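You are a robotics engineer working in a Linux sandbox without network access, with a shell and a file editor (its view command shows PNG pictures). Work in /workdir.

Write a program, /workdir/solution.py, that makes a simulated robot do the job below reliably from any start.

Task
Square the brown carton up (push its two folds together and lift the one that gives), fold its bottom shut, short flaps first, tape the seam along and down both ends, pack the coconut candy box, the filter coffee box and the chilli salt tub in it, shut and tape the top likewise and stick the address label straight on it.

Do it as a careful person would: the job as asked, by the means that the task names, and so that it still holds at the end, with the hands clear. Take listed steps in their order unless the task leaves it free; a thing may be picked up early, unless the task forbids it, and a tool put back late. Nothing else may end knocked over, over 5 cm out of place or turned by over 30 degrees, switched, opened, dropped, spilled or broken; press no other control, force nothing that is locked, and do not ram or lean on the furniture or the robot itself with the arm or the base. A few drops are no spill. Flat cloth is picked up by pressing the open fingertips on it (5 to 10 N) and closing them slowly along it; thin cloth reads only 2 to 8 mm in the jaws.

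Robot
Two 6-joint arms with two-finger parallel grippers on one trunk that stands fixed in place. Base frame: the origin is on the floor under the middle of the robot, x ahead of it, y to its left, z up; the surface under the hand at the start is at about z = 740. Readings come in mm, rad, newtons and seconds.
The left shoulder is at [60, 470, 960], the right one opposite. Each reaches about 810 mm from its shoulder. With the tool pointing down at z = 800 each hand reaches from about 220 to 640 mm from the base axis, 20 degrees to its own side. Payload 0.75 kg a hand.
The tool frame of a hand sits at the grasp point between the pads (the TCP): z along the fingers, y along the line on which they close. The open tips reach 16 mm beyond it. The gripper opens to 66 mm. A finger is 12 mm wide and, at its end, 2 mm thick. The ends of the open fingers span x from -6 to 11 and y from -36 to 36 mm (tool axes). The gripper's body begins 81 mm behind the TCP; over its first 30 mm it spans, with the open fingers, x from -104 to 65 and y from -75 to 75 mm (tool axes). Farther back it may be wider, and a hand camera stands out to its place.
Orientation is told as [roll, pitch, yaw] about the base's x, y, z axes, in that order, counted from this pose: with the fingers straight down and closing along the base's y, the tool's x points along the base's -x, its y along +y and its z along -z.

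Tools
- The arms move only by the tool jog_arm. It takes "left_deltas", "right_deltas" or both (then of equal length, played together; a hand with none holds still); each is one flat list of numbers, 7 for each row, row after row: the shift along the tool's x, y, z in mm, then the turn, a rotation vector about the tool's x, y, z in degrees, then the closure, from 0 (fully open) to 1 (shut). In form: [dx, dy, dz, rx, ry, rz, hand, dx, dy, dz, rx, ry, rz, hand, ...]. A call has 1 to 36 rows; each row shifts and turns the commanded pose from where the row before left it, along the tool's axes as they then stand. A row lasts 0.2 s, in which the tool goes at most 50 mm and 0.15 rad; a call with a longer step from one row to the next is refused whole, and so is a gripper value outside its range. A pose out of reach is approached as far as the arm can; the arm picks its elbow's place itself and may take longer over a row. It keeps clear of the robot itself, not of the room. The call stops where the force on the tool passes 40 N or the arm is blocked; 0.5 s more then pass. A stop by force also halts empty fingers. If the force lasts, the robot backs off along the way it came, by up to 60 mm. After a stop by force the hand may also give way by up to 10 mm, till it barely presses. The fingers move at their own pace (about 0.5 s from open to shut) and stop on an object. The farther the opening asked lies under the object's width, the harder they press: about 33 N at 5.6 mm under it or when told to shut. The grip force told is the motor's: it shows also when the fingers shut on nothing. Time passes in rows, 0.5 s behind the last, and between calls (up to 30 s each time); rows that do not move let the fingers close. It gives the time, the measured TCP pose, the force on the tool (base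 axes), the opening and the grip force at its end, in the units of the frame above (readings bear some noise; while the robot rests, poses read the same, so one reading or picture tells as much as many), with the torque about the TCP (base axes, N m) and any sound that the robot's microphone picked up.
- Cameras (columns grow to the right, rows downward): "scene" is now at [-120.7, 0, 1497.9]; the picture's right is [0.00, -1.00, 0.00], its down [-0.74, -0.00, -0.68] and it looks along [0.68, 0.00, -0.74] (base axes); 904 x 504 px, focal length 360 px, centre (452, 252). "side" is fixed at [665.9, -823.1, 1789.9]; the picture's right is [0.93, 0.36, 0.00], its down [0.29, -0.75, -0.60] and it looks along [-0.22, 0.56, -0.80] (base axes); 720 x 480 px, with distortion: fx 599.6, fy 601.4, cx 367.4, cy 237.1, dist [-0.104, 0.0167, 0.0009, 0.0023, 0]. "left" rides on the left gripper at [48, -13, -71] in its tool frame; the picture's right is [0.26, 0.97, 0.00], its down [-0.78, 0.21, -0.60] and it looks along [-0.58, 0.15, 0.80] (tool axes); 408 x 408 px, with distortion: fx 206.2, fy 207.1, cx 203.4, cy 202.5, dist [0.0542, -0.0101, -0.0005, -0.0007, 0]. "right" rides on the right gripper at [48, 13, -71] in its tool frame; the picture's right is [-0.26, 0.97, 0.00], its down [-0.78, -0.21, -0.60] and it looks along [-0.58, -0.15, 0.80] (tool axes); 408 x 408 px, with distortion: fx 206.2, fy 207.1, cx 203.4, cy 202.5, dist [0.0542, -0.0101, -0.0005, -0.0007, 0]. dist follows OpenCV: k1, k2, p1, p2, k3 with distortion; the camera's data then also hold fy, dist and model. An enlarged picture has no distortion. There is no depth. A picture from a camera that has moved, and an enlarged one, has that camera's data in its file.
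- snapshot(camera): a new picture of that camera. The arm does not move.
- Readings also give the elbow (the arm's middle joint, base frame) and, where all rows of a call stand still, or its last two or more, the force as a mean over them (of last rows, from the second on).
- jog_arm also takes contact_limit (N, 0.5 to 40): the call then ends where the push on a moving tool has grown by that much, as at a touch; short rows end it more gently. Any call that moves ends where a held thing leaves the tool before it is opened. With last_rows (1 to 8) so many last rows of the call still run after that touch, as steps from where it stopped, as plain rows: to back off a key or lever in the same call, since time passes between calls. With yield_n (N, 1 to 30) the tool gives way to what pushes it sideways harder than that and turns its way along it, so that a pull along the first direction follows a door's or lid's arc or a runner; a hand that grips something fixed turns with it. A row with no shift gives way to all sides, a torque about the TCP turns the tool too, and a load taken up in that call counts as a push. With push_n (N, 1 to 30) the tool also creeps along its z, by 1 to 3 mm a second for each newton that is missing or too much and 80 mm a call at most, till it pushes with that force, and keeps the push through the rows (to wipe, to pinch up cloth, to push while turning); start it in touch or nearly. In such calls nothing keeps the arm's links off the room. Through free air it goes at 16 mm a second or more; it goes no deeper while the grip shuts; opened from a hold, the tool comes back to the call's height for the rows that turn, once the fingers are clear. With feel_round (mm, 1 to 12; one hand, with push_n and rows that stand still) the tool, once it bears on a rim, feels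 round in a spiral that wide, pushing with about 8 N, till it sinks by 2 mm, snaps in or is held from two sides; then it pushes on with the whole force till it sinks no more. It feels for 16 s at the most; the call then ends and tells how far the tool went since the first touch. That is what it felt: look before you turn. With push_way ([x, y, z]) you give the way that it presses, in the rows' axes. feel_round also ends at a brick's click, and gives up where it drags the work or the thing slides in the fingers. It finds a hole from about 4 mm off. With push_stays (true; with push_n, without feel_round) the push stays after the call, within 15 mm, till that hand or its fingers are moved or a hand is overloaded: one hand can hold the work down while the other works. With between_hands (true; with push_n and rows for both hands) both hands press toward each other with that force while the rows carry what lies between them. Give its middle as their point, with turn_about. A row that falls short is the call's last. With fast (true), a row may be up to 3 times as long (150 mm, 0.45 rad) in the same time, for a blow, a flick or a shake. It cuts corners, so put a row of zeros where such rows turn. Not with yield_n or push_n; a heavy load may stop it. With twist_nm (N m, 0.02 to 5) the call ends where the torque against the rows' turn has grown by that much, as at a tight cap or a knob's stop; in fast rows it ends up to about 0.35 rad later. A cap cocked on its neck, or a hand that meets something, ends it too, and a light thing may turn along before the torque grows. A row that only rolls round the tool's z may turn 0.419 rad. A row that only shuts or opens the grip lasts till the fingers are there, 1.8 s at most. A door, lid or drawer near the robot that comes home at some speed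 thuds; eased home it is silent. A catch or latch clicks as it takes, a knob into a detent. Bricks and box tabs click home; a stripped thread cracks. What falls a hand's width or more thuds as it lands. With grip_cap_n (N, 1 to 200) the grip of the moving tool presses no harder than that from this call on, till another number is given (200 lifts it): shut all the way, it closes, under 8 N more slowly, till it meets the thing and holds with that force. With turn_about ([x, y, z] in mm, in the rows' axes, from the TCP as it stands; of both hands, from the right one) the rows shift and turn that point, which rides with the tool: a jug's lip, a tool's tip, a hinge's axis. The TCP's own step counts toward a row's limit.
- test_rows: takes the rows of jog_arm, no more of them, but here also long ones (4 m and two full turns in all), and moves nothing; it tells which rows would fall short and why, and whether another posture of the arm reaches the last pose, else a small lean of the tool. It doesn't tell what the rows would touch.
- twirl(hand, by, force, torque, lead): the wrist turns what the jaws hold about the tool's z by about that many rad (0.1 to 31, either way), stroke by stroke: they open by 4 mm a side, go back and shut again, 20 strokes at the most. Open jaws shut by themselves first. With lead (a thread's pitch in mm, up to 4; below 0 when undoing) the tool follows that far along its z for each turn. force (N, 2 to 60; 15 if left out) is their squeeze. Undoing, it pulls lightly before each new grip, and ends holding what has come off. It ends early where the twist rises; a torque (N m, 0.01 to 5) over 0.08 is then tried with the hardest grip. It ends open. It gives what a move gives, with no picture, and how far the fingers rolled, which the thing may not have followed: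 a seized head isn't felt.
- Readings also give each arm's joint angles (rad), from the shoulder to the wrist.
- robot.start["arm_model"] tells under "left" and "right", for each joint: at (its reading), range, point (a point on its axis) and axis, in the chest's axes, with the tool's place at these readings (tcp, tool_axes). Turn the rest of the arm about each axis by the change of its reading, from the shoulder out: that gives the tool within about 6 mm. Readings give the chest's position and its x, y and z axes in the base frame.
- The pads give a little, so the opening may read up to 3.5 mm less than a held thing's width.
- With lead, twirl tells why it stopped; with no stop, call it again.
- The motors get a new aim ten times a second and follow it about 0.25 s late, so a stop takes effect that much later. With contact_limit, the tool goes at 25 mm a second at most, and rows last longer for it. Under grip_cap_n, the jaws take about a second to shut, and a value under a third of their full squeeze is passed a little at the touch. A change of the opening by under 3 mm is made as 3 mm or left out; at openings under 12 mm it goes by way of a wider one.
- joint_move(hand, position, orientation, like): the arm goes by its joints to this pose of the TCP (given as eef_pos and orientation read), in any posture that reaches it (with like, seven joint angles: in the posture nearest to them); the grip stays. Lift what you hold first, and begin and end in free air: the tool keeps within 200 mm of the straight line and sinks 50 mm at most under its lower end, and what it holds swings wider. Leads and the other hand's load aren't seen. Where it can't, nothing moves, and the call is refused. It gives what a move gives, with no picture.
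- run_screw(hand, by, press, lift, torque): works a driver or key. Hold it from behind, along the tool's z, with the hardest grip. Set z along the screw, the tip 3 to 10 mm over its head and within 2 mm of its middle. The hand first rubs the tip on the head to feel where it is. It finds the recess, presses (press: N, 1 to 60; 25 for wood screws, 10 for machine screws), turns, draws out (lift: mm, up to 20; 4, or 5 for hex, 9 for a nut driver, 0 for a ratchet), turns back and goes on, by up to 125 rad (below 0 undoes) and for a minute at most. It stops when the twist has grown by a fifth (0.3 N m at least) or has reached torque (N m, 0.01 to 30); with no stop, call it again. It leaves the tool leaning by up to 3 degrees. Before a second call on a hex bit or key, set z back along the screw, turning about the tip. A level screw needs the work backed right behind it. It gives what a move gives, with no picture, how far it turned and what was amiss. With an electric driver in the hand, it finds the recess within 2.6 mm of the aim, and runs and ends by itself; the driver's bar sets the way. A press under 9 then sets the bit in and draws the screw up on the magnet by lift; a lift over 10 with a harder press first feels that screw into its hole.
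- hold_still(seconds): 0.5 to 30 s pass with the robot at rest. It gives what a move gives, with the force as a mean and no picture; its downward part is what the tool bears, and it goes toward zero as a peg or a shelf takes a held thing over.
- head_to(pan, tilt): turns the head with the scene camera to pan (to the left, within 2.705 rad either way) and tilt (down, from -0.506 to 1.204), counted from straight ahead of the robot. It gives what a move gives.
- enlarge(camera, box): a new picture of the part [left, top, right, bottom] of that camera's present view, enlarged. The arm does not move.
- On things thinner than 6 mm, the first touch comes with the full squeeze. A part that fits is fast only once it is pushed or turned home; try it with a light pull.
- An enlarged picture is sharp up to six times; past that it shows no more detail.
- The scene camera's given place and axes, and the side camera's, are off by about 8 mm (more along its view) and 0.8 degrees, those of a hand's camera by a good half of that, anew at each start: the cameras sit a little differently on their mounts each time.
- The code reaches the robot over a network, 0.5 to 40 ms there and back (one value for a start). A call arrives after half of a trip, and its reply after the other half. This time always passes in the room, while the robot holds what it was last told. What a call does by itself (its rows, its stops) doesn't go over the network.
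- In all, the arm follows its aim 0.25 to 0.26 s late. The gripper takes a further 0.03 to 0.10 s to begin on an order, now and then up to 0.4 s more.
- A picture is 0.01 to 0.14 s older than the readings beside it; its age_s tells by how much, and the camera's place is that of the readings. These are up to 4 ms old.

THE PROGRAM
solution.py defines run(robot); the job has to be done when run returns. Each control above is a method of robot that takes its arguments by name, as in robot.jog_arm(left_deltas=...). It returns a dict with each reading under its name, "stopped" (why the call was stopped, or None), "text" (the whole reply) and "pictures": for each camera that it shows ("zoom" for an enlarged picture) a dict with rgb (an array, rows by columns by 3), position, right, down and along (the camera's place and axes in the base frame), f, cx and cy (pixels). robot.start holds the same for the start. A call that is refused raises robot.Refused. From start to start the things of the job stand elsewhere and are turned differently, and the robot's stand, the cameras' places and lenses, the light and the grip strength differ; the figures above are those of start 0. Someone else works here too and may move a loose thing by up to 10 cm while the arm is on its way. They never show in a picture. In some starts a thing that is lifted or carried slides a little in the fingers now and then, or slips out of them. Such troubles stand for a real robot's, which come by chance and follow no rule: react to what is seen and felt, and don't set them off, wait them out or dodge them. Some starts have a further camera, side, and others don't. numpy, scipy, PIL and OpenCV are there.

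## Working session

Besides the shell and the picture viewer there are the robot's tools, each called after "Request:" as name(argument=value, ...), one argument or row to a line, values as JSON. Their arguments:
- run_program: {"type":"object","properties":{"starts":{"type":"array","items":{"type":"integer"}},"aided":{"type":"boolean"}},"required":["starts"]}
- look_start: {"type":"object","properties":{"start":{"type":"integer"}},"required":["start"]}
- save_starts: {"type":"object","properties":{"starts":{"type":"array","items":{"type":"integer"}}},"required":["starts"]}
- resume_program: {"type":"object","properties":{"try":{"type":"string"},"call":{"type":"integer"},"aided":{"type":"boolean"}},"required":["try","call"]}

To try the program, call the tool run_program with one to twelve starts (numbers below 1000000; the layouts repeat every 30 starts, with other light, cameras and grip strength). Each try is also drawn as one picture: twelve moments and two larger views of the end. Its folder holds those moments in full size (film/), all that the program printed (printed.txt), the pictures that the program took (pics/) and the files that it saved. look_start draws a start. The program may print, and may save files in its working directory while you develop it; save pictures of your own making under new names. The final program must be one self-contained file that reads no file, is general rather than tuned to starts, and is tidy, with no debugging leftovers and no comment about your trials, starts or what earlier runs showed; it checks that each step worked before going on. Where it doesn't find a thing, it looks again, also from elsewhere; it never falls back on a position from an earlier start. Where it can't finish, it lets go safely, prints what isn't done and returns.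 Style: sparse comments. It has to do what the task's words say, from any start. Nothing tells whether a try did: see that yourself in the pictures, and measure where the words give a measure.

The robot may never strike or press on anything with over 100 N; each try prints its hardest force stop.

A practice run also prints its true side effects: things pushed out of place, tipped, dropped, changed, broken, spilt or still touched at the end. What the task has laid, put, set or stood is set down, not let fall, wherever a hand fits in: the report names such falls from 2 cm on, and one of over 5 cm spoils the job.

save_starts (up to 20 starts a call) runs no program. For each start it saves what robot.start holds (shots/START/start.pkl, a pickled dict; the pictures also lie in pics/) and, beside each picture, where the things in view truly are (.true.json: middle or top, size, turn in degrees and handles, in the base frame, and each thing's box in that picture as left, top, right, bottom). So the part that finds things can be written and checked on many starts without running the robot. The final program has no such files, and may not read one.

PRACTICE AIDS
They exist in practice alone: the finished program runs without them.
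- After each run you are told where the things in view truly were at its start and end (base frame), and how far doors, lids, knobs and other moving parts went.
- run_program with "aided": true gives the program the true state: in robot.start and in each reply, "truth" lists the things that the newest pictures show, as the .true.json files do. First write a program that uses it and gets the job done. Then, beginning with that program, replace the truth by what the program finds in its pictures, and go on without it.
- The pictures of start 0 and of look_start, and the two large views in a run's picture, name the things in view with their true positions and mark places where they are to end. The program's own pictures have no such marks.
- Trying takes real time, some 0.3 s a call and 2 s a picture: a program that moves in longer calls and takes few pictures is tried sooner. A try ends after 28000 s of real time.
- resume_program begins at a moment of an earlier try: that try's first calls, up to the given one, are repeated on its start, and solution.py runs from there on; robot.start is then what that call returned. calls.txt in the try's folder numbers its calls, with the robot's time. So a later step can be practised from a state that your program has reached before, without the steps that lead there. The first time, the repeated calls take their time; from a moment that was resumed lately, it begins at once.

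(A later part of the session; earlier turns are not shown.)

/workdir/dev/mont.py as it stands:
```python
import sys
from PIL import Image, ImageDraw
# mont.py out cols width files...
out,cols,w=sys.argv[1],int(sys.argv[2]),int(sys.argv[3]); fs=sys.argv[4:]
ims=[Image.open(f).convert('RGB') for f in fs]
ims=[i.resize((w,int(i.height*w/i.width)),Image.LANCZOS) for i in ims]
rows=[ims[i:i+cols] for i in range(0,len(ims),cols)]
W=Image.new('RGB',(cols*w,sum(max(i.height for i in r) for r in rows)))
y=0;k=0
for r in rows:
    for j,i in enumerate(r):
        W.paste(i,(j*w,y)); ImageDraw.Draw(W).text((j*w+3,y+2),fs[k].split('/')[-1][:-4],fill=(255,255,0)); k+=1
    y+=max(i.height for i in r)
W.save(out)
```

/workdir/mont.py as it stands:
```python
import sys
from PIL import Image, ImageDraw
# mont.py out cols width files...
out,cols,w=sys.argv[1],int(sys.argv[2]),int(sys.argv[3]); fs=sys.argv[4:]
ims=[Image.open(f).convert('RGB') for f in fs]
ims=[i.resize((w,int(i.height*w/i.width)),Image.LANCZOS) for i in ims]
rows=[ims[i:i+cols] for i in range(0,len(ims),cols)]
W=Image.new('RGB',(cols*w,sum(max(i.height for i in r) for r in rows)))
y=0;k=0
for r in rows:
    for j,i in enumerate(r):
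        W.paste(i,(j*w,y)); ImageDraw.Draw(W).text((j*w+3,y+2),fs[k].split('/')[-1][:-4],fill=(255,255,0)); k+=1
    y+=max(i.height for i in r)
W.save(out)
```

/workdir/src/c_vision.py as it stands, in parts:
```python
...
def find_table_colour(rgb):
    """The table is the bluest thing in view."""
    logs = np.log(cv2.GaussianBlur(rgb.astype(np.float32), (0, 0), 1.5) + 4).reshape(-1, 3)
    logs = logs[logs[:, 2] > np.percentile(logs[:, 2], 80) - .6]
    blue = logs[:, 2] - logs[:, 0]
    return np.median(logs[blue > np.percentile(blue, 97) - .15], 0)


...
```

Request:
run_program(
  starts=[43,44,30,31,34,42,46,57],
  aided=true,
)

```text
start 43: the program ran to its end; ended at 880 s after 694 calls; force stops 0; side effects: none; picture: runs/087_start43/film.png
truly, at the start (base frame, mm): brown carton middle [317.0, -172.0, 742.0], turned -91.0 degrees; coconut candy box middle [488.0, 19.0, 757.0], turned -22.0 degrees; brown carton inside top [273.0, -171.0, 823.0], turned -91.0 degrees; filter coffee box middle [253.0, 222.0, 760.0], turned 152.0 degrees; chilli salt tub middle [305.0, 68.0, 763.0], turned 34.0 degrees; address label middle [471.0, 180.0, 815.0], turned -80.0 degrees; brown carton left top flap middle [405.0, -144.0, 748.0], turned to 0.0 degrees (shut 90.0, open 0.0); brown carton front top flap middle [409.0, -174.0, 742.0], turned to 0.0 degrees (shut 90.0, open 0.0); brown carton left wall middle [318.0, -142.0, 748.0], turned to 2.0 degrees (shut 90.0, open 0.0); brown carton back top flap middle [405.0, -334.0, 751.0], turned to 0.0 degrees (shut 90.0, open 0.0); brown carton left bottom flap middle [231.0, -140.0, 748.0], turned to 0.0 degrees (shut 90.0, open 0.0); brown carton back wall middle [314.0, -332.0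, 751.0], turned to 178.0 degrees (shut 90.0, open 0.0); brown carton front bottom flap middle [226.0, -170.0, 742.0], turned to 0.0 degrees (shut 90.0, open 0.0); brown carton right top flap middle [401.0, -364.0, 745.0], turned to -0.0 degrees (shut 90.0, open 0.0); brown carton right wall middle [314.0, -362.0, 745.0], turned to 2.0 degrees (shut 90.0, open 0.0); brown carton back bottom flap middle [223.0, -330.0, 751.0], turned to 0.0 degrees (shut 90.0, open 0.0)
truly, at the end (base frame, mm): brown carton middle [445.0, -210.0, 792.0], turned -93.0 degrees; coconut candy box middle [380.0, -151.0, 764.0], turned 3.0 degrees; brown carton inside top [363.0, -206.0, 748.0], turned -93.0 degrees; filter coffee box middle [397.0, -215.0, 765.0], turned 178.0 degrees; chilli salt tub middle [315.0, -212.0, 768.0], turned -152.0 degrees; address label middle [326.0, -205.0, 845.0], turned 179.0 degrees; brown carton right top flap middle [360.0, -277.0, 839.0], turned to 90.0 degrees (shut 90.0, open 0.0); brown carton front top flap middle [404.0, -208.0, 843.0], turned to 90.3 degrees (shut 90.0, open 0.0); brown carton back top flap middle [322.0, -205.0, 843.0], turned to 90.3 degrees (shut 90.0, open 0.0); brown carton right wall middle [358.0, -318.0, 792.0], turned to 89.8 degrees (shut 90.0, open 0.0); brown carton left top flap middle [367.0, -135.0, 839.0], turned to 90.0 degrees (shut 90.0, open 0.0)
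truly, parts that move: brown carton left top flap turns from 90 (shut) to 0 (open) degrees: 0 at the start, 0 to 105.8 on the way, 90 at the end; brown carton front top flap turns from 90 (shut) to 0 (open) degrees: 0 at the start, -0.4 to 90.3 on the way, 90.3 at the end; brown carton left wall turns from 90 (shut) to 0 (open) degrees: 2 at the start, 2 to 135 on the way, 89.8 at the end; brown carton back top flap turns from 90 (shut) to 0 (open) degrees: 0 at the start, -0.2 to 90.3 on the way, 90.3 at the end; brown carton left bottom flap turns from 90 (shut) to 0 (open) degrees: 0 at the start, 0 to 106.3 on the way, 89.7 at the end; brown carton back wall turns from 90 (shut) to 0 (open) degrees: 178 at the start, 45 to 178 on the way, 90.2 at the end; brown carton front bottom flap turns from 90 (shut) to 0 (open) degrees: 0 at the start, 0 to 90.3 on the way, 90 at the end; brown carton right top flap turns from 90 (shut) to 0 (open) degrees: -0 at the start, -0 to 152.5 on the way, 90 at the end
Trouble packing the goods: the filter coffee box is not in the fingers.
The carton is packed, taped and labelled.

start 44: the program ran to its end; ended at 927 s after 747 calls; force stops 0; side effects: none; picture: runs/087_start44/film.png
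truly, at the start (base frame, mm): coconut candy box middle [340.0, 151.0, 757.0], turned -47.0 degrees; brown carton inside top [355.0, -70.0, 823.0], turned -90.0 degrees; filter coffee box middle [300.0, 336.0, 760.0], turned 100.0 degrees; chilli salt tub middle [428.0, 280.0, 763.0], turned 5.0 degrees; address label middle [505.0, 210.0, 815.0], turned -90.0 degrees; brown carton left bottom flap middle [313.0, -40.0, 748.0], turned to 0.0 degrees (shut 90.0, open 0.0); label feeder middle [531.0, 210.0, 777.0], turned -90.0 degrees; brown carton left wall middle [400.0, -40.0, 748.0], turned to 2.0 degrees (shut 90.0, open 0.0); brown carton front bottom flap middle [309.0, -70.0, 742.0], turned to 0.0 degrees (shut 90.0, open 0.0); brown carton left top flap middle [487.0, -40.0, 748.0], turned to 0.0 degrees (shut 90.0, open 0.0); brown carton front top flap middle [491.0, -70.0, 742.0], turned to 0.0 degrees (shut 90.0, open 0.0); brown carton back bottom flap middle [309.0, -230.0, 751.0], turned to 0.0 degrees (shut 90.0, open 0.0); brown carton back wall middle [400.0, -230.0, 751.0], turned to 178.0 degrees (shut 90.0, open 0.0); brown carton right bottom flap middle [313.0, -260.0, 745.0], turned to -0.0 degrees (shut 90.0, open 0.0); brown carton right wall middle [400.0, -260.0, 745.0], turned to 2.0 degrees (shut 90.0, open 0.0); brown carton back top flap middle [491.0, -230.0, 751.0], turned to 0.0 degrees (shut 90.0, open 0.0)
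truly, at the end (base frame, mm): brown carton middle [439.0, -210.0, 792.0], turned -90.0 degrees; coconut candy box middle [370.0, -156.0, 764.0], turned 1.0 degrees; brown carton inside top [357.0, -209.0, 748.0], turned -90.0 degrees; filter coffee box middle [390.0, -217.0, 765.0], turned -179.0 degrees; chilli salt tub middle [303.0, -215.0, 768.0], turned 65.0 degrees; address label middle [317.0, -206.0, 845.0], turned 180.0 degrees; brown carton right top flap middle [357.0, -279.0, 838.0], turned to 91.3 degrees (shut 90.0, open 0.0); brown carton front top flap middle [398.0, -209.0, 843.0], turned to 90.0 degrees (shut 90.0, open 0.0); brown carton back top flap middle [316.0, -206.0, 843.0], turned to 90.3 degrees (shut 90.0, open 0.0); brown carton right wall middle [356.0, -319.0, 792.0], turned to 91.0 degrees (shut 90.0, open 0.0); red tape gun middle [418.0, -481.0, 769.0], turned 11.0 degrees
truly, parts that move: brown carton left bottom flap turns from 90 (shut) to 0 (open) degrees: 0 at the start, 0 to 109.2 on the way, 89.7 at the end; brown carton left wall turns from 90 (shut) to 0 (open) degrees: 2 at the start, 2 to 135 on the way, 91 at the end; brown carton front bottom flap turns from 90 (shut) to 0 (open) degrees: 0 at the start, 0 to 90.3 on the way, 90 at the end; brown carton left top flap turns from 90 (shut) to 0 (open) degrees: 0 at the start, 0 to 105.8 on the way, 90 at the end; brown carton front top flap turns from 90 (shut) to 0 (open) degrees: 0 at the start, -2.1 to 90.4 on the way, 90 at the end; brown carton back bottom flap turns from 90 (shut) to 0 (open) degrees: 0 at the start, 0 to 90.8 on the way, 90 at the end; brown carton back wall turns from 90 (shut) to 0 (open) degrees: 178 at the start, 45 to 178 on the way,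 89 at the end; brown carton right bottom flap turns from 90 (shut) to 0 (open) degrees: -0 at the start, -0 to 158.1 on the way, 89.7 at the end
Trouble taping the bottom: the right arm cannot reach [428 -438 763].
The carton is packed, taped and labelled.

start 30: the program ran to its end; ended at 914 s after 722 calls; force stops 0; side effects: none; picture: runs/087_start30/film.png
truly, at the start (base frame, mm): brown carton middle [382.0, -109.0, 742.0], turned -57.0 degrees; coconut candy box middle [323.0, 93.0, 757.0], turned 1.0 degrees; brown carton inside top [345.0, -133.0, 823.0], turned -57.0 degrees; filter coffee box middle [441.0, 300.0, 760.0], turned -16.0 degrees; chilli salt tub middle [332.0, 209.0, 763.0], turned -111.0 degrees; address label middle [472.0, 144.0, 815.0], turned -115.0 degrees; brown carton left wall middle [366.0, -83.0, 748.0], turned to 2.0 degrees (shut 90.0, open 0.0); brown carton left bottom flap middle [292.0, -130.0, 748.0], turned to 0.0 degrees (shut 90.0, open 0.0); brown carton front bottom flap middle [305.0, -158.0, 742.0], turned to 0.0 degrees (shut 90.0, open 0.0); brown carton left top flap middle [440.0, -36.0, 748.0], turned to 0.0 degrees (shut 90.0, open 0.0); brown carton front top flap middle [459.0, -60.0, 742.0], turned to 0.0 degrees (shut 90.0, open 0.0); brown carton back wall middle [468.0, -244.0, 751.0], turned to 178.0 degrees (shut 90.0, open 0.0); brown carton back bottom flap middle [391.0, -293.0, 751.0], turned to 0.0 degrees (shut 90.0, open 0.0); brown carton back top flap middle [545.0, -194.0, 751.0], turned to 0.0 degrees (shut 90.0, open 0.0); label feeder middle [496.0, 133.0, 777.0], turned -115.0 degrees; leaflet middle [728.0, -155.0, 873.0], turned -84.0 degrees
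truly, at the end (base frame, mm): brown carton middle [441.0, -211.0, 792.0], turned -88.0 degrees; coconut candy box middle [372.0, -160.0, 764.0], turned 4.0 degrees; brown carton inside top [360.0, -214.0, 748.0], turned -88.0 degrees; filter coffee box middle [395.0, -219.0, 765.0], turned 2.0 degrees; chilli salt tub middle [308.0, -222.0, 768.0], turned 70.0 degrees; address label middle [318.0, -211.0, 845.0], turned -178.0 degrees; brown carton right top flap middle [364.0, -284.0, 838.0], turned to 91.6 degrees (shut 90.0, open 0.0); brown carton front top flap middle [401.0, -213.0, 843.0], turned to 90.2 degrees (shut 90.0, open 0.0); brown carton back top flap middle [318.0, -212.0, 843.0], turned to 90.3 degrees (shut 90.0, open 0.0); brown carton right wall middle [364.0, -324.0, 792.0], turned to 91.3 degrees (shut 90.0, open 0.0); brown carton left top flap middle [356.0, -141.0, 839.0], turned to 90.0 degrees (shut 90.0, open 0.0); red tape gun middle [422.0, -499.0, 769.0], turned 33.0 degrees
truly, parts that move: brown carton left wall turns from 90 (shut) to 0 (open) degrees: 2 at the start, 2 to 135 on the way, 91.3 at the end; brown carton left bottom flap turns from 90 (shut) to 0 (open) degrees: 0 at the start, 0 to 106 on the way, 89.7 at the end; brown carton front bottom flap turns from 90 (shut) to 0 (open) degrees: 0 at the start, -1.5 to 90.4 on the way, 90 at the end; brown carton left top flap turns from 90 (shut) to 0 (open) degrees: 0 at the start, 0 to 106 on the way, 90 at the end; brown carton front top flap turns from 90 (shut) to 0 (open) degrees: 0 at the start, -0.6 to 90.4 on the way, 90.2 at the end; brown carton back wall turns from 90 (shut) to 0 (open) degrees: 178 at the start, 45 to 178 on the way, 88.7 at the end; brown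 carton back bottom flap turns from 90 (shut) to 0 (open) degrees: 0 at the start, -1.4 to 90.6 on the way, 90 at the end; brown carton back top flap turns from 90 (shut) to 0 (open) degrees: 0 at the start, 0 to 90.4 on the way, 90.3 at the end
Trouble packing the goods: the coconut candy box is not in the fingers.
The carton is packed, taped and labelled.

start 31: the program ran to its end; ended at 879 s after 704 calls; force stops 0; side effects: none; picture: runs/087_start31/film.png
truly, at the start (base frame, mm): brown carton middle [400.0, -120.0, 742.0], turned -90.0 degrees; coconut candy box middle [414.0, 44.0, 757.0], turned -22.0 degrees; brown carton inside top [355.0, -120.0, 823.0], turned -90.0 degrees; filter coffee box middle [310.0, 145.0, 760.0], turned 0.0 degrees; chilli salt tub middle [352.0, 266.0, 763.0], turned 110.0 degrees; address label middle [505.0, 160.0, 815.0], turned -90.0 degrees; label feeder middle [531.0, 160.0, 777.0], turned -90.0 degrees; brown carton left bottom flap middle [313.0, -90.0, 748.0], turned to 0.0 degrees (shut 90.0, open 0.0); brown carton front bottom flap middle [309.0, -120.0, 742.0], turned to 0.0 degrees (shut 90.0, open 0.0); brown carton left wall middle [400.0, -90.0, 748.0], turned to 2.0 degrees (shut 90.0, open 0.0); brown carton back bottom flap middle [309.0, -280.0, 751.0], turned to 0.0 degrees (shut 90.0, open 0.0); brown carton left top flap middle [487.0, -90.0, 748.0], turned to 0.0 degrees (shut 90.0, open 0.0); brown carton back wall middle [400.0, -280.0, 751.0], turned to 178.0 degrees (shut 90.0, open 0.0); brown carton front top flap middle [491.0, -120.0, 742.0], turned to 0.0 degrees (shut 90.0, open 0.0); brown carton right bottom flap middle [313.0, -310.0, 745.0], turned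 to -0.0 degrees (shut 90.0, open 0.0); brown carton right wall middle [400.0, -310.0, 745.0], turned to 2.0 degrees (shut 90.0, open 0.0)
truly, at the end (base frame, mm): brown carton middle [442.0, -207.0, 792.0], turned -90.0 degrees; coconut candy box middle [375.0, -149.0, 764.0], turned -1.0 degrees; brown carton inside top [361.0, -207.0, 748.0], turned -90.0 degrees; filter coffee box middle [395.0, -214.0, 765.0], turned -1.0 degrees; chilli salt tub middle [310.0, -209.0, 768.0], turned -72.0 degrees; address label middle [322.0, -204.0, 845.0], turned -180.0 degrees; brown carton right top flap middle [362.0, -276.0, 839.0], turned to 90.0 degrees (shut 90.0, open 0.0); brown carton front top flap middle [402.0, -207.0, 843.0], turned to 90.2 degrees (shut 90.0, open 0.0); brown carton back top flap middle [319.0, -202.0, 843.0], turned to 90.3 degrees (shut 90.0, open 0.0); brown carton right wall middle [360.0, -316.0, 792.0], turned to 91.7 degrees (shut 90.0, open 0.0)
truly, parts that move: brown carton left bottom flap turns from 90 (shut) to 0 (open) degrees: 0 at the start, 0 to 105.8 on the way, 89.7 at the end; brown carton front bottom flap turns from 90 (shut) to 0 (open) degrees: 0 at the start, 0 to 90.3 on the way, 90 at the end; brown carton left wall turns from 90 (shut) to 0 (open) degrees: 2 at the start, 2 to 135 on the way, 91.7 at the end; brown carton back bottom flap turns from 90 (shut) to 0 (open) degrees: 0 at the start, 0 to 90.7 on the way, 90 at the end; brown carton left top flap turns from 90 (shut) to 0 (open) degrees: 0 at the start, 0 to 105.8 on the way, 90 at the end; brown carton back wall turns from 90 (shut) to 0 (open) degrees: 178 at the start, 45 to 178 on the way, 88.3 at the end; brown carton front top flap turns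 from 90 (shut) to 0 (open) degrees: 0 at the start, -1.9 to 90.3 on the way, 90.2 at the end; brown carton right bottom flap turns from 90 (shut) to 0 (open) degrees: -0 at the start, -0 to 157.6 on the way, 89.7 at the end
The carton is packed, taped and labelled.

start 34: the program ran to its end; ended at 400 s after 302 calls; force stops 0; side effects: none; picture: runs/087_start34/film.png
truly, at the start (base frame, mm): brown carton middle [392.0, -100.0, 742.0], turned -73.0 degrees; coconut candy box middle [481.0, 194.0, 757.0], turned 91.0 degrees; brown carton inside top [349.0, -113.0, 823.0], turned -73.0 degrees; filter coffee box middle [352.0, 166.0, 760.0], turned -31.0 degrees; chilli salt tub middle [423.0, 313.0, 763.0], turned -132.0 degrees; address label middle [592.0, 202.0, 815.0], turned -71.0 degrees; brown carton left bottom flap middle [299.0, -97.0, 748.0], turned to 0.0 degrees (shut 90.0, open 0.0); brown carton front bottom flap middle [305.0, -127.0, 742.0], turned to 0.0 degrees (shut 90.0, open 0.0); brown carton left wall middle [383.0, -71.0, 748.0], turned to 2.0 degrees (shut 90.0, open 0.0); brown carton left top flap middle [467.0, -46.0, 748.0], turned to 0.0 degrees (shut 90.0, open 0.0); brown carton front top flap middle [479.0, -73.0, 742.0], turned to 0.0 degrees (shut 90.0, open 0.0); brown carton back bottom flap middle [351.0, -280.0, 751.0], turned to 0.0 degrees (shut 90.0, open 0.0); brown carton back wall middle [439.0, -253.0, 751.0], turned to 178.0 degrees (shut 90.0, open 0.0); brown carton right bottom flap middle [364.0, -307.0, 745.0], turned to -0.0 degrees (shut 90.0, open 0.0); brown carton back top flap middle [526.0, -226.0, 751.0], turned to 0.0 degrees (shut 90.0, open 0.0)
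truly, at the end (base frame, mm): brown carton middle [288.0, -217.0, 871.0], turned -90.0 degrees; coconut candy box middle [481.0, 194.0, 757.0], turned 91.0 degrees; brown carton inside top [370.0, -217.0, 916.0], turned -90.0 degrees; filter coffee box middle [352.0, 166.0, 760.0], turned -31.0 degrees; chilli salt tub middle [423.0, 313.0, 763.0], turned -132.0 degrees; address label middle [592.0, 202.0, 815.0], turned -71.0 degrees; brown carton right bottom flap middle [370.0, -289.0, 915.0], turned to 95.2 degrees (shut 90.0, open 0.0); brown carton back bottom flap middle [420.0, -219.0, 947.0], turned to 53.2 degrees (shut 90.0, open 0.0); brown carton right wall middle [370.0, -330.0, 871.0], turned to 89.6 degrees (shut 90.0, open 0.0); brown carton front bottom flap middle [321.0, -217.0, 947.0], turned to 52.4 degrees (shut 90.0, open 0.0); brown carton back wall middle [452.0, -219.0, 871.0], turned to 90.4 degrees (shut 90.0, open 0.0); brown carton left bottom flap middle [371.0, -147.0, 920.0], turned to 87.6 degrees (shut 90.0, open 0.0); red tape gun middle [478.0, -491.0, 769.0], turned -4.0 degrees
truly, parts that move: brown carton left bottom flap turns from 90 (shut) to 0 (open) degrees: 0 at the start, 0 to 106.3 on the way, 87.6 at the end; brown carton front bottom flap turns from 90 (shut) to 0 (open) degrees: 0 at the start, 0 to 90.3 on the way, 52.4 at the end; brown carton left wall turns from 90 (shut) to 0 (open) degrees: 2 at the start, 2 to 135 on the way, 89.6 at the end; brown carton left top flap turns from 90 (shut) to 0 (open) degrees: 0 at the start, 0 to 0 on the way, -0 at the end; brown carton front top flap turns from 90 (shut) to 0 (open) degrees: 0 at the start, -0.6 to 1.1 on the way, 0.2 at the end; brown carton back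 bottom flap turns from 90 (shut) to 0 (open) degrees: 0 at the start, 0 to 90.6 on the way, 53.2 at the end; brown carton back wall turns from 90 (shut) to 0 (open) degrees: 178 at the start, 45 to 178 on the way, 90.4 at the end; brown carton right bottom flap turns from 90 (shut) to 0 (open) degrees: -0 at the start, -0 to 159.1 on the way, 95.2 at the end
Trouble taping the bottom: the tape gun is not seen in the hand.
Trouble taping the bottom: the tape gun is not seen in the hand.
Trouble taping the bottom: the tape gun is not seen in the hand.
Not done: taping the bottom, turning the carton upright, packing the goods, folding the top shut, taping the top, sticking the label on.

start 42: the program ran to its end; ended at 874 s after 680 calls; force stops 0; side effects: none; picture: runs/087_start42/film.png
truly, at the start (base frame, mm): brown carton middle [400.0, -120.0, 742.0], turned -90.0 degrees; coconut candy box middle [320.0, 60.0, 757.0], turned 0.0 degrees; brown carton inside top [355.0, -120.0, 823.0], turned -90.0 degrees; filter coffee box middle [437.0, 260.0, 760.0], turned 0.0 degrees; chilli salt tub middle [282.0, 302.0, 763.0], turned 103.0 degrees; address label middle [505.0, 160.0, 815.0], turned -90.0 degrees; brown carton left bottom flap middle [313.0, -90.0, 748.0], turned to 0.0 degrees (shut 90.0, open 0.0); brown carton front bottom flap middle [309.0, -120.0, 742.0], turned to 0.0 degrees (shut 90.0, open 0.0); brown carton left wall middle [400.0, -90.0, 748.0], turned to 2.0 degrees (shut 90.0, open 0.0); brown carton back bottom flap middle [309.0, -280.0, 751.0], turned to 0.0 degrees (shut 90.0, open 0.0); brown carton left top flap middle [487.0, -90.0, 748.0], turned to 0.0 degrees (shut 90.0, open 0.0); brown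 carton back wall middle [400.0, -280.0, 751.0], turned to 178.0 degrees (shut 90.0, open 0.0); brown carton front top flap middle [491.0, -120.0, 742.0], turned to 0.0 degrees (shut 90.0, open 0.0); brown carton right bottom flap middle [313.0, -310.0, 745.0], turned to -0.0 degrees (shut 90.0, open 0.0); label feeder middle [531.0, 160.0, 777.0], turned -90.0 degrees; brown carton right wall middle [400.0, -310.0, 745.0], turned to 2.0 degrees (shut 90.0, open 0.0)
truly, at the end (base frame, mm): brown carton middle [441.0, -215.0, 792.0], turned -90.0 degrees; coconut candy box middle [374.0, -161.0, 764.0], turned 2.0 degrees; brown carton inside top [359.0, -216.0, 748.0], turned -90.0 degrees; filter coffee box middle [394.0, -221.0, 765.0], turned 0.0 degrees; chilli salt tub middle [306.0, -220.0, 768.0], turned -78.0 degrees; address label middle [321.0, -213.0, 845.0], turned -179.0 degrees; brown carton right top flap middle [360.0, -285.0, 839.0], turned to 90.1 degrees (shut 90.0, open 0.0); brown carton front top flap middle [400.0, -215.0, 843.0], turned to 90.0 degrees (shut 90.0, open 0.0); brown carton back top flap middle [318.0, -213.0, 843.0], turned to 90.3 degrees (shut 90.0, open 0.0); brown carton right wall middle [359.0, -326.0, 792.0], turned to 91.0 degrees (shut 90.0, open 0.0); brown carton left top flap middle [358.0, -143.0, 839.0], turned to 90.0 degrees (shut 90.0, open 0.0)
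truly, parts that move: brown carton left bottom flap turns from 90 (shut) to 0 (open) degrees: 0 at the start, 0 to 106.3 on the way, 89.7 at the end; brown carton front bottom flap turns from 90 (shut) to 0 (open) degrees: 0 at the start, 0 to 90.3 on the way, 90 at the end; brown carton left wall turns from 90 (shut) to 0 (open) degrees: 2 at the start, 2 to 135 on the way, 91 at the end; brown carton back bottom flap turns from 90 (shut) to 0 (open) degrees: 0 at the start, 0 to 90.7 on the way, 90 at the end; brown carton left top flap turns from 90 (shut) to 0 (open) degrees: 0 at the start, 0 to 106 on the way, 90 at the end; brown carton back wall turns from 90 (shut) to 0 (open) degrees: 178 at the start, 45 to 178 on the way, 89 at the end; brown carton front top flap turns from 90 (shut) to 0 (open) degrees: 0 at the start, -1.5 to 90.3 on the way, 90 at the end; brown carton right bottom flap turns from 90 (shut) to 0 (open) degrees: -0 at the start, -0 to 157.8 on the way, 89.7 at the end
The carton is packed, taped and labelled.

start 46: the program ran to its end; ended at 1104 s after 890 calls; force stops 1, the hardest at 46 N; side effects: none; picture: runs/087_start46/film.png
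truly, at the start (base frame, mm): brown carton middle [450.0, -120.0, 742.0], turned -90.0 degrees; coconut candy box middle [414.0, 209.0, 757.0], turned 0.0 degrees; brown carton inside top [405.0, -120.0, 823.0], turned -90.0 degrees; filter coffee box middle [431.0, 281.0, 760.0], turned 179.0 degrees; chilli salt tub middle [314.0, 302.0, 763.0], turned 32.0 degrees; address label middle [555.0, 160.0, 815.0], turned -90.0 degrees; brown carton left bottom flap middle [363.0, -90.0, 748.0], turned to 0.0 degrees (shut 90.0, open 0.0); brown carton front bottom flap middle [359.0, -120.0, 742.0], turned to 0.0 degrees (shut 90.0, open 0.0); brown carton left wall middle [450.0, -90.0, 748.0], turned to 2.0 degrees (shut 90.0, open 0.0); brown carton back bottom flap middle [359.0, -280.0, 751.0], turned to 0.0 degrees (shut 90.0, open 0.0); brown carton back wall middle [450.0, -280.0, 751.0], turned to 178.0 degrees (shut 90.0, open 0.0); brown carton left top flap middle [537.0, -90.0, 748.0], turned to 0.0 degrees (shut 90.0, open 0.0); brown carton front top flap middle [541.0, -120.0, 742.0], turned to 0.0 degrees (shut 90.0, open 0.0); brown carton right bottom flap middle [363.0, -310.0, 745.0], turned to -0.0 degrees (shut 90.0, open 0.0); brown carton right wall middle [450.0, -310.0, 745.0], turned to 2.0 degrees (shut 90.0, open 0.0); brown carton back top flap middle [541.0, -280.0, 751.0], turned to 0.0 degrees (shut 90.0, open 0.0)
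truly, at the end (base frame, mm): brown carton middle [416.0, -211.0, 792.0], turned -91.0 degrees; coconut candy box middle [350.0, -151.0, 764.0], turned 0.0 degrees; brown carton inside top [335.0, -209.0, 748.0], turned -91.0 degrees; filter coffee box middle [368.0, -216.0, 765.0], turned 178.0 degrees; chilli salt tub middle [281.0, -211.0, 768.0], turned -147.0 degrees; address label middle [296.0, -206.0, 845.0], turned 179.0 degrees; brown carton right top flap middle [334.0, -278.0, 839.0], turned to 90.2 degrees (shut 90.0, open 0.0); brown carton front top flap middle [376.0, -210.0, 843.0], turned to 90.2 degrees (shut 90.0, open 0.0); brown carton back top flap middle [294.0, -205.0, 843.0], turned to 90.3 degrees (shut 90.0, open 0.0); brown carton right wall middle [332.0, -319.0, 792.0], turned to 91.1 degrees (shut 90.0, open 0.0); brown carton left top flap middle [335.0, -136.0, 839.0], turned to 90.0 degrees (shut 90.0, open 0.0)
truly, parts that move: brown carton left bottom flap turns from 90 (shut) to 0 (open) degrees: 0 at the start, 0 to 105.4 on the way, 89.7 at the end; brown carton front bottom flap turns from 90 (shut) to 0 (open) degrees: 0 at the start, 0 to 90.3 on the way, 90 at the end; brown carton left wall turns from 90 (shut) to 0 (open) degrees: 2 at the start, 2 to 135 on the way, 91.1 at the end; brown carton back bottom flap turns from 90 (shut) to 0 (open) degrees: 0 at the start, 0 to 90.6 on the way, 90 at the end; brown carton back wall turns from 90 (shut) to 0 (open) degrees: 178 at the start, 45 to 178 on the way, 88.9 at the end; brown carton left top flap turns from 90 (shut) to 0 (open) degrees: 0 at the start, -1.2 to 105.7 on the way, 90 at the end; brown carton front top flap turns from 90 (shut) to 0 (open) degrees: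 0 at the start, -0.6 to 90.3 on the way, 90.2 at the end; brown carton right bottom flap turns from 90 (shut) to 0 (open) degrees: -0 at the start, -0 to 155.6 on the way, 89.7 at the end
Trouble packing the goods: stopped in row 2 (right hand): the force on the tool passed its limit at 46 N (the readings are from after the stop); the commanded pose is now the measured one.
The carton is packed, taped and labelled.

start 57: the program ran to its end; ended at 903 s after 714 calls; force stops 0; side effects: none; picture: runs/087_start57/film.png
truly, at the start (base frame, mm): brown carton middle [351.0, -158.0, 742.0], turned -84.0 degrees; coconut candy box middle [317.0, 57.0, 757.0], turned -11.0 degrees; brown carton inside top [307.0, -163.0, 823.0], turned -84.0 degrees; filter coffee box middle [333.0, 348.0, 760.0], turned -7.0 degrees; chilli salt tub middle [296.0, 253.0, 763.0], turned -5.0 degrees; address label middle [457.0, 80.0, 815.0], turned -91.0 degrees; label feeder middle [483.0, 79.0, 777.0], turned -91.0 degrees; brown carton left wall middle [348.0, -128.0, 748.0], turned to 2.0 degrees (shut 90.0, open 0.0); brown carton left bottom flap middle [261.0, -137.0, 748.0], turned to 0.0 degrees (shut 90.0, open 0.0); brown carton front bottom flap middle [260.0, -168.0, 742.0], turned to 0.0 degrees (shut 90.0, open 0.0); brown carton left top flap middle [435.0, -118.0, 748.0], turned to 0.0 degrees (shut 90.0, open 0.0); brown carton front top flap middle [442.0, -148.0, 742.0], turned to 0.0 degrees (shut 90.0, open 0.0); brown carton back wall middle [369.0, -317.0, 751.0], turned to 178.0 degrees (shut 90.0, open 0.0); brown carton back bottom flap middle [278.0, -327.0, 751.0], turned to 0.0 degrees (shut 90.0, open 0.0); brown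 carton back top flap middle [459.0, -307.0, 751.0], turned to 0.0 degrees (shut 90.0, open 0.0); brown carton right wall middle [372.0, -347.0, 745.0], turned to 2.0 degrees (shut 90.0, open 0.0)
truly, at the end (base frame, mm): brown carton middle [445.0, -206.0, 792.0], turned -92.0 degrees; coconut candy box middle [380.0, -146.0, 764.0], turned -5.0 degrees; brown carton inside top [363.0, -203.0, 748.0], turned -92.0 degrees; filter coffee box middle [397.0, -209.0, 765.0], turned -3.0 degrees; chilli salt tub middle [315.0, -207.0, 768.0], turned -160.0 degrees; address label middle [325.0, -198.0, 845.0], turned 178.0 degrees; brown carton right top flap middle [361.0, -271.0, 839.0], turned to 90.0 degrees (shut 90.0, open 0.0); brown carton front top flap middle [404.0, -204.0, 843.0], turned to 90.3 degrees (shut 90.0, open 0.0); brown carton back top flap middle [322.0, -196.0, 843.0], turned to 90.3 degrees (shut 90.0, open 0.0); brown carton right wall middle [358.0, -312.0, 792.0], turned to 91.6 degrees (shut 90.0, open 0.0)
truly, parts that move: brown carton left wall turns from 90 (shut) to 0 (open) degrees: 2 at the start, 2 to 135 on the way, 91.6 at the end; brown carton left bottom flap turns from 90 (shut) to 0 (open) degrees: 0 at the start, 0 to 106.7 on the way, 89.7 at the end; brown carton front bottom flap turns from 90 (shut) to 0 (open) degrees: 0 at the start, 0 to 90.4 on the way, 90 at the end; brown carton left top flap turns from 90 (shut) to 0 (open) degrees: 0 at the start, 0 to 105.9 on the way, 90 at the end; brown carton front top flap turns from 90 (shut) to 0 (open) degrees: 0 at the start, -1.1 to 90.3 on the way, 90.3 at the end; brown carton back wall turns from 90 (shut) to 0 (open) degrees: 178 at the start, 45 to 178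 on the way, 88.4 at the end; brown carton back bottom flap turns from 90 (shut) to 0 (open) degrees: 0 at the start, 0 to 90.8 on the way, 90 at the end; brown carton back top flap turns from 90 (shut) to 0 (open) degrees: 0 at the start, 0 to 90.3 on the way, 90.3 at the end
Trouble taping the bottom: the tape gun is not seen in the hand.
The carton is packed, taped and labelled.
```

```bash
cd /workdir; for s in 43 44 30 34 46 57; do echo == $s; sed 's/q[01]\.[0-9]* e[01]\.[0-9]* //g; s/good [a-z]* \[[0-9. ]*\] //g; s/np.float32//g' runs/087_start$s/log.txt | grep -v '^box' | grep -B4 -A1 FAILED | grep -v '^Trouble' | cut -c1-300; done
```

```text
== 43
carried l [-1 0 0] F[2 -2 6] w51 r [1 1 -6] F[2 1 1] w66 | good [10 274 -34] yaw 30 tilt 0 | true [369 -220 792] 0.0 tilt 90 wall 89.8 b
close right red (0, 65, 0) [-3.5 -7] -1.0 1.0 | good [-17 -46 0] yaw 2 tilt 0
gripped l [1 -1 -6] F[3 0 3] w64 r [0 1 8] F[-3 -5 12] w66 | good [-18 -53 0] yaw 2 tilt 0
  FAILED call 456 t 567 l [1 -1 -6] F[3 -1 4] w64 r [1 2 9] F[-3 -5 13] w66 | true [369 -220 792] 0.0 tilt 90 wall 89.8 bot [90, 90, 90, 90] top [1, 1, 0, 0] ['pack_next:1727', 'pick:1666']
close right red (0, 65, 0) [-4 0.5] -0.5 1.0 | good [3 -2 0] yaw 1 tilt 0
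== 44
held gun [-7 241.5 -1] 0.98 [-57.9 -41.1 468.4] | true roller in tool [-63.6 -151.7 291.5] turn [28.2 -75.7 25]
MARK gun 238 t 302
[0.03, 0.03, 0.02, 0.03, 0.02, 0.01, 0.01]
  FAILED call 239 t 302 l [2 -4 11] F[1 -2 4] w66 r [18 -1 13] F[-6 -1 -3] w0 | true [365 -219 871] -1.0 tilt 90 wall 91.3 bot [79, 89, 80, 95] top [2, 0, -1, 0] ['tack:1482', 'hover:1446', 'go:274']
held gun [-18 8.2 -6.2] 0.96 [-78.3 -36.9 227.2] | true roller in tool [-71.7 -32.5 223.6] turn [-0.5 -17.6 0.5]
== 30
carried l [0 0 -1] F[0 -1 1] w49 r [2 -2 -8] F[0 0 -2] w58 | good [-11 283 -36] yaw 29 tilt 0 | true [360 -216 792] 2.0 tilt 90 wall 91.3 b
close right green (0, 65, 14) [-13 0] 0.0 1.0 | good [-37 33 0] yaw -0 tilt 0
gripped l [1 -1 -6] F[3 -1 2] w62 r [-2 -2 -6] F[1 2 2] w0 | good [-73 61 0] yaw -0 tilt 0
  FAILED call 386 t 489 l [1 -1 -6] F[3 0 1] w62 r [-3 -2 -6] F[-3 -7 3] w66 | true [360 -216 792] 2.0 tilt 90 wall 91.3 bot [90, 90, 90, 90] top [0, 0, 1, 0] ['pack_next:1727', 'pick:1666']
close right green (0, 65, 14) [2.2 0] 1.5 0.97 | good [-2 6 0] yaw 2 tilt 0
== 34
held l [3 -1 3] F[2 -4 17] w66 r [1 0 -1] F[-1 0 -5] w0 | true [372 -220 871] -1.0 tilt 90 wall 89.9 bot [90, 90, 90, 95] top [1, 0, 0, 0]
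MARK shut 208 t 274
STOP 221 stopped in row 5 (right hand): the held thing left the tool; the commanded pose is now the measured one
held gun [-32.5 54 -1.8] -0.03 [-151.7 -37.1 240.7] Trouble taping the bottom: the tape gun is not seen in the hand.
  FAILED call 223 t 294 l [4 -2 10] F[0 0 4] w66 r [2 -2 7] F[-1 -1 -6] w0 | true [372 -220 871] -1.0 tilt 90 wall 89.9 bot [82, 89, 84, 95] top [1, 0, 0, 0] ['take_gun:1397', 'see_held_gun:1354', 'find_held_gun:1345']
held gun [-24 6 -5.1] 0.95 [-99.1 -36.7 216.4] | true roller in tool [-100.9 -35.5 216.5] turn [-0.9 -23.2 2.2]
held gun [7 10.5 -8.5] 0.84 [20.2 -37.1 239.1] Trouble taping the bottom: the tape gun is not seen in the hand.
  FAILED call 253 t 332 l [-2 -2 3] F[1 -1 19] w66 r [1 0 2] F[-8 0 -8] w22 | true [373 -220 871] -2.0 tilt 90 wall 90.0 bot [90, 90, 90, 95] top [1, 0, 0, 0] ['take_gun:1401', 'see_held_gun:1354', 'find_held_gun:1345']
laid l [-3 -2 4] F[0 0 19] w66 r [2 1 1] F[0 1 2] w22 [476 -491 770]
back [-4.365 0.2762 0] -0.5
held gun [-19.5 4.9 -4.8] 0.94 [-81.5 -36.8 222.1] | true roller in tool [-89.1 -36.5 220] turn [-0.1 -19.5 -0.7]
held gun [4.5 3 -7.8] 0.84 [10.1 -37 232.7] Trouble taping the bottom: the tape gun is not seen in the hand.
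  FAILED call 289 t 380 l [-3 -3 3] F[1 -1 20] w66 r [0 0 1] F[-8 -1 -8] w22 | true [372 -219 871] -1.0 tilt 90 wall 89.8 bot [90, 90, 90, 95] top [1, 0, 0, 0] ['take_gun:1401', 'see_held_gun:1354', 'find_held_gun:1345']
laid l [-3 -3 3] F[0 0 19] w66 r [4 1 2] F[3 2 4] w22 [478 -491 769]
== 46
carried l [0 0 -1] F[-3 11 4] w50 r [2 -1 -7] F[0 -1 -1] w58 | good [-13 203 -37] yaw -0 tilt 0 | true [365 -216 792] 1.0 tilt 90 wall 91.2 b
close right green (180, 65, 14) [4.2 4.5] 4.0 1.0 | good [-2 7 0] yaw 4 tilt 0
STOP 406 stopped in row 2 (right hand): the force on the tool passed its limit at 46 N (the readings are from after the stop); the commande
  FAILED call 406 t 486 l [4 -1 -8] F[1 0 1] w62 r [0 0 0] F[1 1 3] w66 | true [352 -183 792] 4.0 tilt 90 wall 91.2 bot [90, 90, 90, 90] top [1, 5, 1, 0] ['pack_next:1727', 'pick:1659', 'go:274']
close right card (90, 65, 0) [-1.2 -2] 0.0 0.99 | good [-2 3 0] yaw 62 tilt 0
== 57
held l [1 -3 2] F[-1 0 20] w66 r [1 0 0] F[0 2 -6] w0 | true [368 -214 871] -2.0 tilt 90 wall 91.9 bot [90, 90, 90, 94] top [1, 0, 1, 0]
MARK shut 209 t 275
STOP 222 stopped in row 8 (right hand): the held thing left the tool; the commanded pose is now the measured one
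held gun [-34.8 -31.9 -13] 0.17 [-123.1 -35.8 164.1] Trouble taping the bottom: the tape gun is not seen in the hand.
  FAILED call 224 t 293 l [2 -5 10] F[0 -1 3] w66 r [2 0 8] F[8 -1 2] w0 | true [368 -214 871] -2.0 tilt 90 wall 91.9 bot [81, 90, 83, 94] top [1, 0, 1, 0] ['take_gun:1397', 'see_held_gun:1354', 'find_held_gun:1345']
held gun [-14.5 6.8 -4.4] 0.94 [-62.4 -36.9 229.8] | true roller in tool [-65.8 -35.1 227.7] turn [-0.1 -14.2 0.2]
```

```bash
cd /workdir && python3 mont.py /tmp/m.png 2 700 runs/087_start46/fail407c.png runs/087_start46/fail407i.png runs/087_start44/fail240c.png runs/087_start44/fail240i.png 2>&1 | tail -1; ls runs/087_start4[46]/fail* runs/087_start34/fail*; sed 's/q[01]\.[0-9]* e[01]\.[0-9]* //g; s/good [a-z]* \[[0-9. ]*\] //g; s/np.float32//g' runs/087_start44/log.txt | grep -A14 'MARK shut 2' | cut -c1-200;  sed 's/q[01]\.[0-9]* e[01]\.[0-9]* //g; s/good [a-z]* \[[0-9. ]*\] //g; s/np.float32//g; s/ F\[[^]]*\]//g' runs/087_start46/log.txt | sed -n '/MARK turn_over/,/MARK pack/p' | grep -v '^box' | cut -c1-150
```

```text
runs/087_start34/fail224c.png
runs/087_start34/fail224i.png
runs/087_start34/fail254c.png
runs/087_start34/fail254i.png
runs/087_start34/fail290c.png
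runs/087_start34/fail290i.png
runs/087_start44/fail240c.png
runs/087_start44/fail240i.png
runs/087_start46/fail407c.png
runs/087_start46/fail407i.png
MARK shut 209 t 267
box [365.5 -214.5 0] 1.0 0.93 | true [365 -219 871] -1.0 tilt 90 wall 91.3 bot [90, 90, 90, 95] top [2, 0, -1, 0]
STOP 222 stopped in row 6 (right hand): the held thing left the tool; the commanded pose is now the measured one
held gun [-18.5 230.6 -1.2] 0.94 [-145.8 -40.5 437.4] | true roller in tool [-118.9 -154.8 271] turn [26.6 -85.9 28.4]
held gun [-7 241.5 0.5] 0.98 [-56.4 -41.1 468.4] | true roller in tool [-58.9 -152 293] turn [28.1 -75.1 25.1]
held gun [-7 240 0.5] 0.96 [-56.2 -41 466.9] | true roller in tool [-63.2 -151.9 292.5] turn [28.2 -75.5 25]
held gun [-7 241.5 -1] 0.98 [-57.9 -41.1 468.4] | true roller in tool [-63.6 -151.7 291.5] turn [28.2 -75.7 25]
MARK gun 238 t 302
[0.03, 0.03, 0.02, 0.03, 0.02, 0.01, 0.01]
Trouble taping the bottom: the right arm cannot reach [428 -438 763].
  FAILED call 239 t 302 l [2 -4 11] F[1 -2 4] w66 r [18 -1 13] F[-6 -1 -3] w0 | true [365 -219 871] -1.0 tilt 90 wall 91.3 bot [79, 89, 80, 95] top [2, 0, -1, 0] ['tack:1482', 'hover:1446', 'go:274']
box [365.5 -215 -0.7] 0.98 0.93 | true [365 -219 871] -1.0 tilt 90 wall 91.2 bot [52, 88, 53, 95] top [2, 0, 0, 0]
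box [365.5 -214.5 -0.5] 1.0 1.0 | true [364 -219 871] -1.0 tilt 90 wall 91.1 bot [90, 90, 90, 95] top [1, 0, 0, 0]
held gun [-18 8.2 -6.2] 0.96 [-78.3 -36.9 227.2] | true roller in tool [-71.7 -32.5 223.6] turn [-0.5 -17.6 0.5]
held gun [9 9 -9.2] 0.96 [27.4 -37 236.5] | true roller in tool [27.2 -35 237.1] turn [0 8.4 -4]
MARK turn_over 341 t 422
close left card (0, 85, 0) [-8.8 -1.2] 0.0 0.94 | good [-4 2 0] yaw 32 tilt 0
gripped l [-1 0 -1] w53 r [3 -1 -8] w58 | good [-5 3 0] yaw 31 tilt 0
carried l [1 0 0] w53 r [3 -1 -8] w58 | good [12 276 -31] yaw 62 tilt 0 | true [365 -216 792] 1.0 tilt 90 wall 91.2 b
close left green (0, 45, 0) [-1 -0.5] -2.0 0.92 | good [-3 3 0] yaw 0 tilt 0
gripped l [-2 1 -3] w50 r [2 -1 -7] w58 | good [-3 4 0] yaw 0 tilt 0
carried l [0 0 -1] w50 r [2 -1 -7] w58 | good [-13 203 -37] yaw -0 tilt 0 | true [365 -216 792] 1.0 tilt 90 wall 91.2 b
close right green (180, 65, 14) [4.2 4.5] 4.0 1.0 | good [-2 7 0] yaw 4 tilt 0
STOP 406 stopped in row 2 (right hand): the force on the tool passed its limit at 46 N (the readings are from after the stop); the commande
Trouble packing the goods: stopped in row 2 (right hand): the force on the tool passed its limit at 46 N (the readings are from after the stop); the c
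  FAILED call 406 t 486 l [4 -1 -8] w62 r [0 0 0] w66 | true [352 -183 792] 4.0 tilt 90 wall 91.2 bot [90, 90, 90, 90] top [1, 5, 1, 0] ['pack_next:17
close right card (90, 65, 0) [-1.2 -2] 0.0 0.99 | good [-2 3 0] yaw 62 tilt 0
gripped l [8 -3 -13] w59 r [-4 0 -5] w53 | good [-5 3 0] yaw 62 tilt 0
STOP 443 stopped in row 7 (right hand): the held thing left the tool; the commanded pose is now the measured one
carried l [8 -1 -13] w59 r [2 6 8] w0 | good [41 267 -31] yaw 64 tilt 0 | true [342 -216 792] 2.0 tilt 90 wall 91.2 b
inside card 0 [2290] | good [41 267 -31] yaw 64 tilt 0
close left green (0, 45, 0) [7.5 0.5] 0.0 0.79 | good [-2 3 0] yaw 0 tilt 0
gripped l [1 -2 -2] w50 r [4 -1 -9] w58 | good [-2 1 0] yaw 1 tilt 0
carried l [5 4 -1] w50 r [4 -1 -9] w58 | good [162 207 -37] yaw 0 tilt 0 | true [342 -218 792] 1.0 tilt 90 wall 91.2 b
close right green (0, 65, 14) [-7.5 0.2] 0.0 0.98 | good [-1 4 0] yaw 0 tilt 0
gripped l [8 -2 -12] w59 r [-2 -2 -6] w50 | good [-1 3 0] yaw -0 tilt 0
carried l [7 -2 -11] w59 r [-1 2 1] w50 | good [14 53 -17] yaw -0 tilt 15 | true [342 -218 792] 1.0 tilt 90 wall 91.2 b
inside green 4037 [5500] | good [14 58 -30] yaw 2 tilt 0
close right card (30, 65, 0) [-1.8 -1.8] 0.0 0.98 | good [-2 3 0] yaw 65 tilt 0
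gripped l [8 -2 -13] w59 r [-2 -3 -5] w53 | good [-2 3 0] yaw 65 tilt 0
carried l [7 -2 -12] w59 r [-2 -1 0] w53 | good [-52 -7 -16] yaw 36 tilt 1 | true [342 -218 792] 1.0 tilt 90 wall 91.2 b
inside card 2203 [5500, 2290] | good [-52 -5 -26] yaw 36 tilt 5
close left red (0, 85, 0) [-8.2 -2.5] -1.0 0.96 | good [-3 3 0] yaw 0 tilt 0
gripped l [-3 1 -2] w51 r [4 -1 -9] w60 | good [-5 4 0] yaw 0 tilt 0
carried l [1 0 -1] w51 r [4 -1 -9] w60 | good [35 279 -33] yaw 30 tilt 1 | true [342 -218 792] 1.0 tilt 90 wall 91.2 b
close right red (0, 65, 0) [-4 -2] 0.0 0.98 | good [1 4 0] yaw 0 tilt 0
gripped l [8 -2 -13] w58 r [-2 1 -2] w51 | good [1 6 0] yaw 0 tilt 0
carried l [7 -2 -11] w58 r [2 -1 4] w51 | good [36 -6 -21] yaw -0 tilt 1 | true [342 -218 792] 1.0 tilt 90 wall 91.2 b
inside red 7411 [5500, 2290, 4680] | good [35 -5 -28] yaw 1 tilt 4
MARK pack 654 t 788
```

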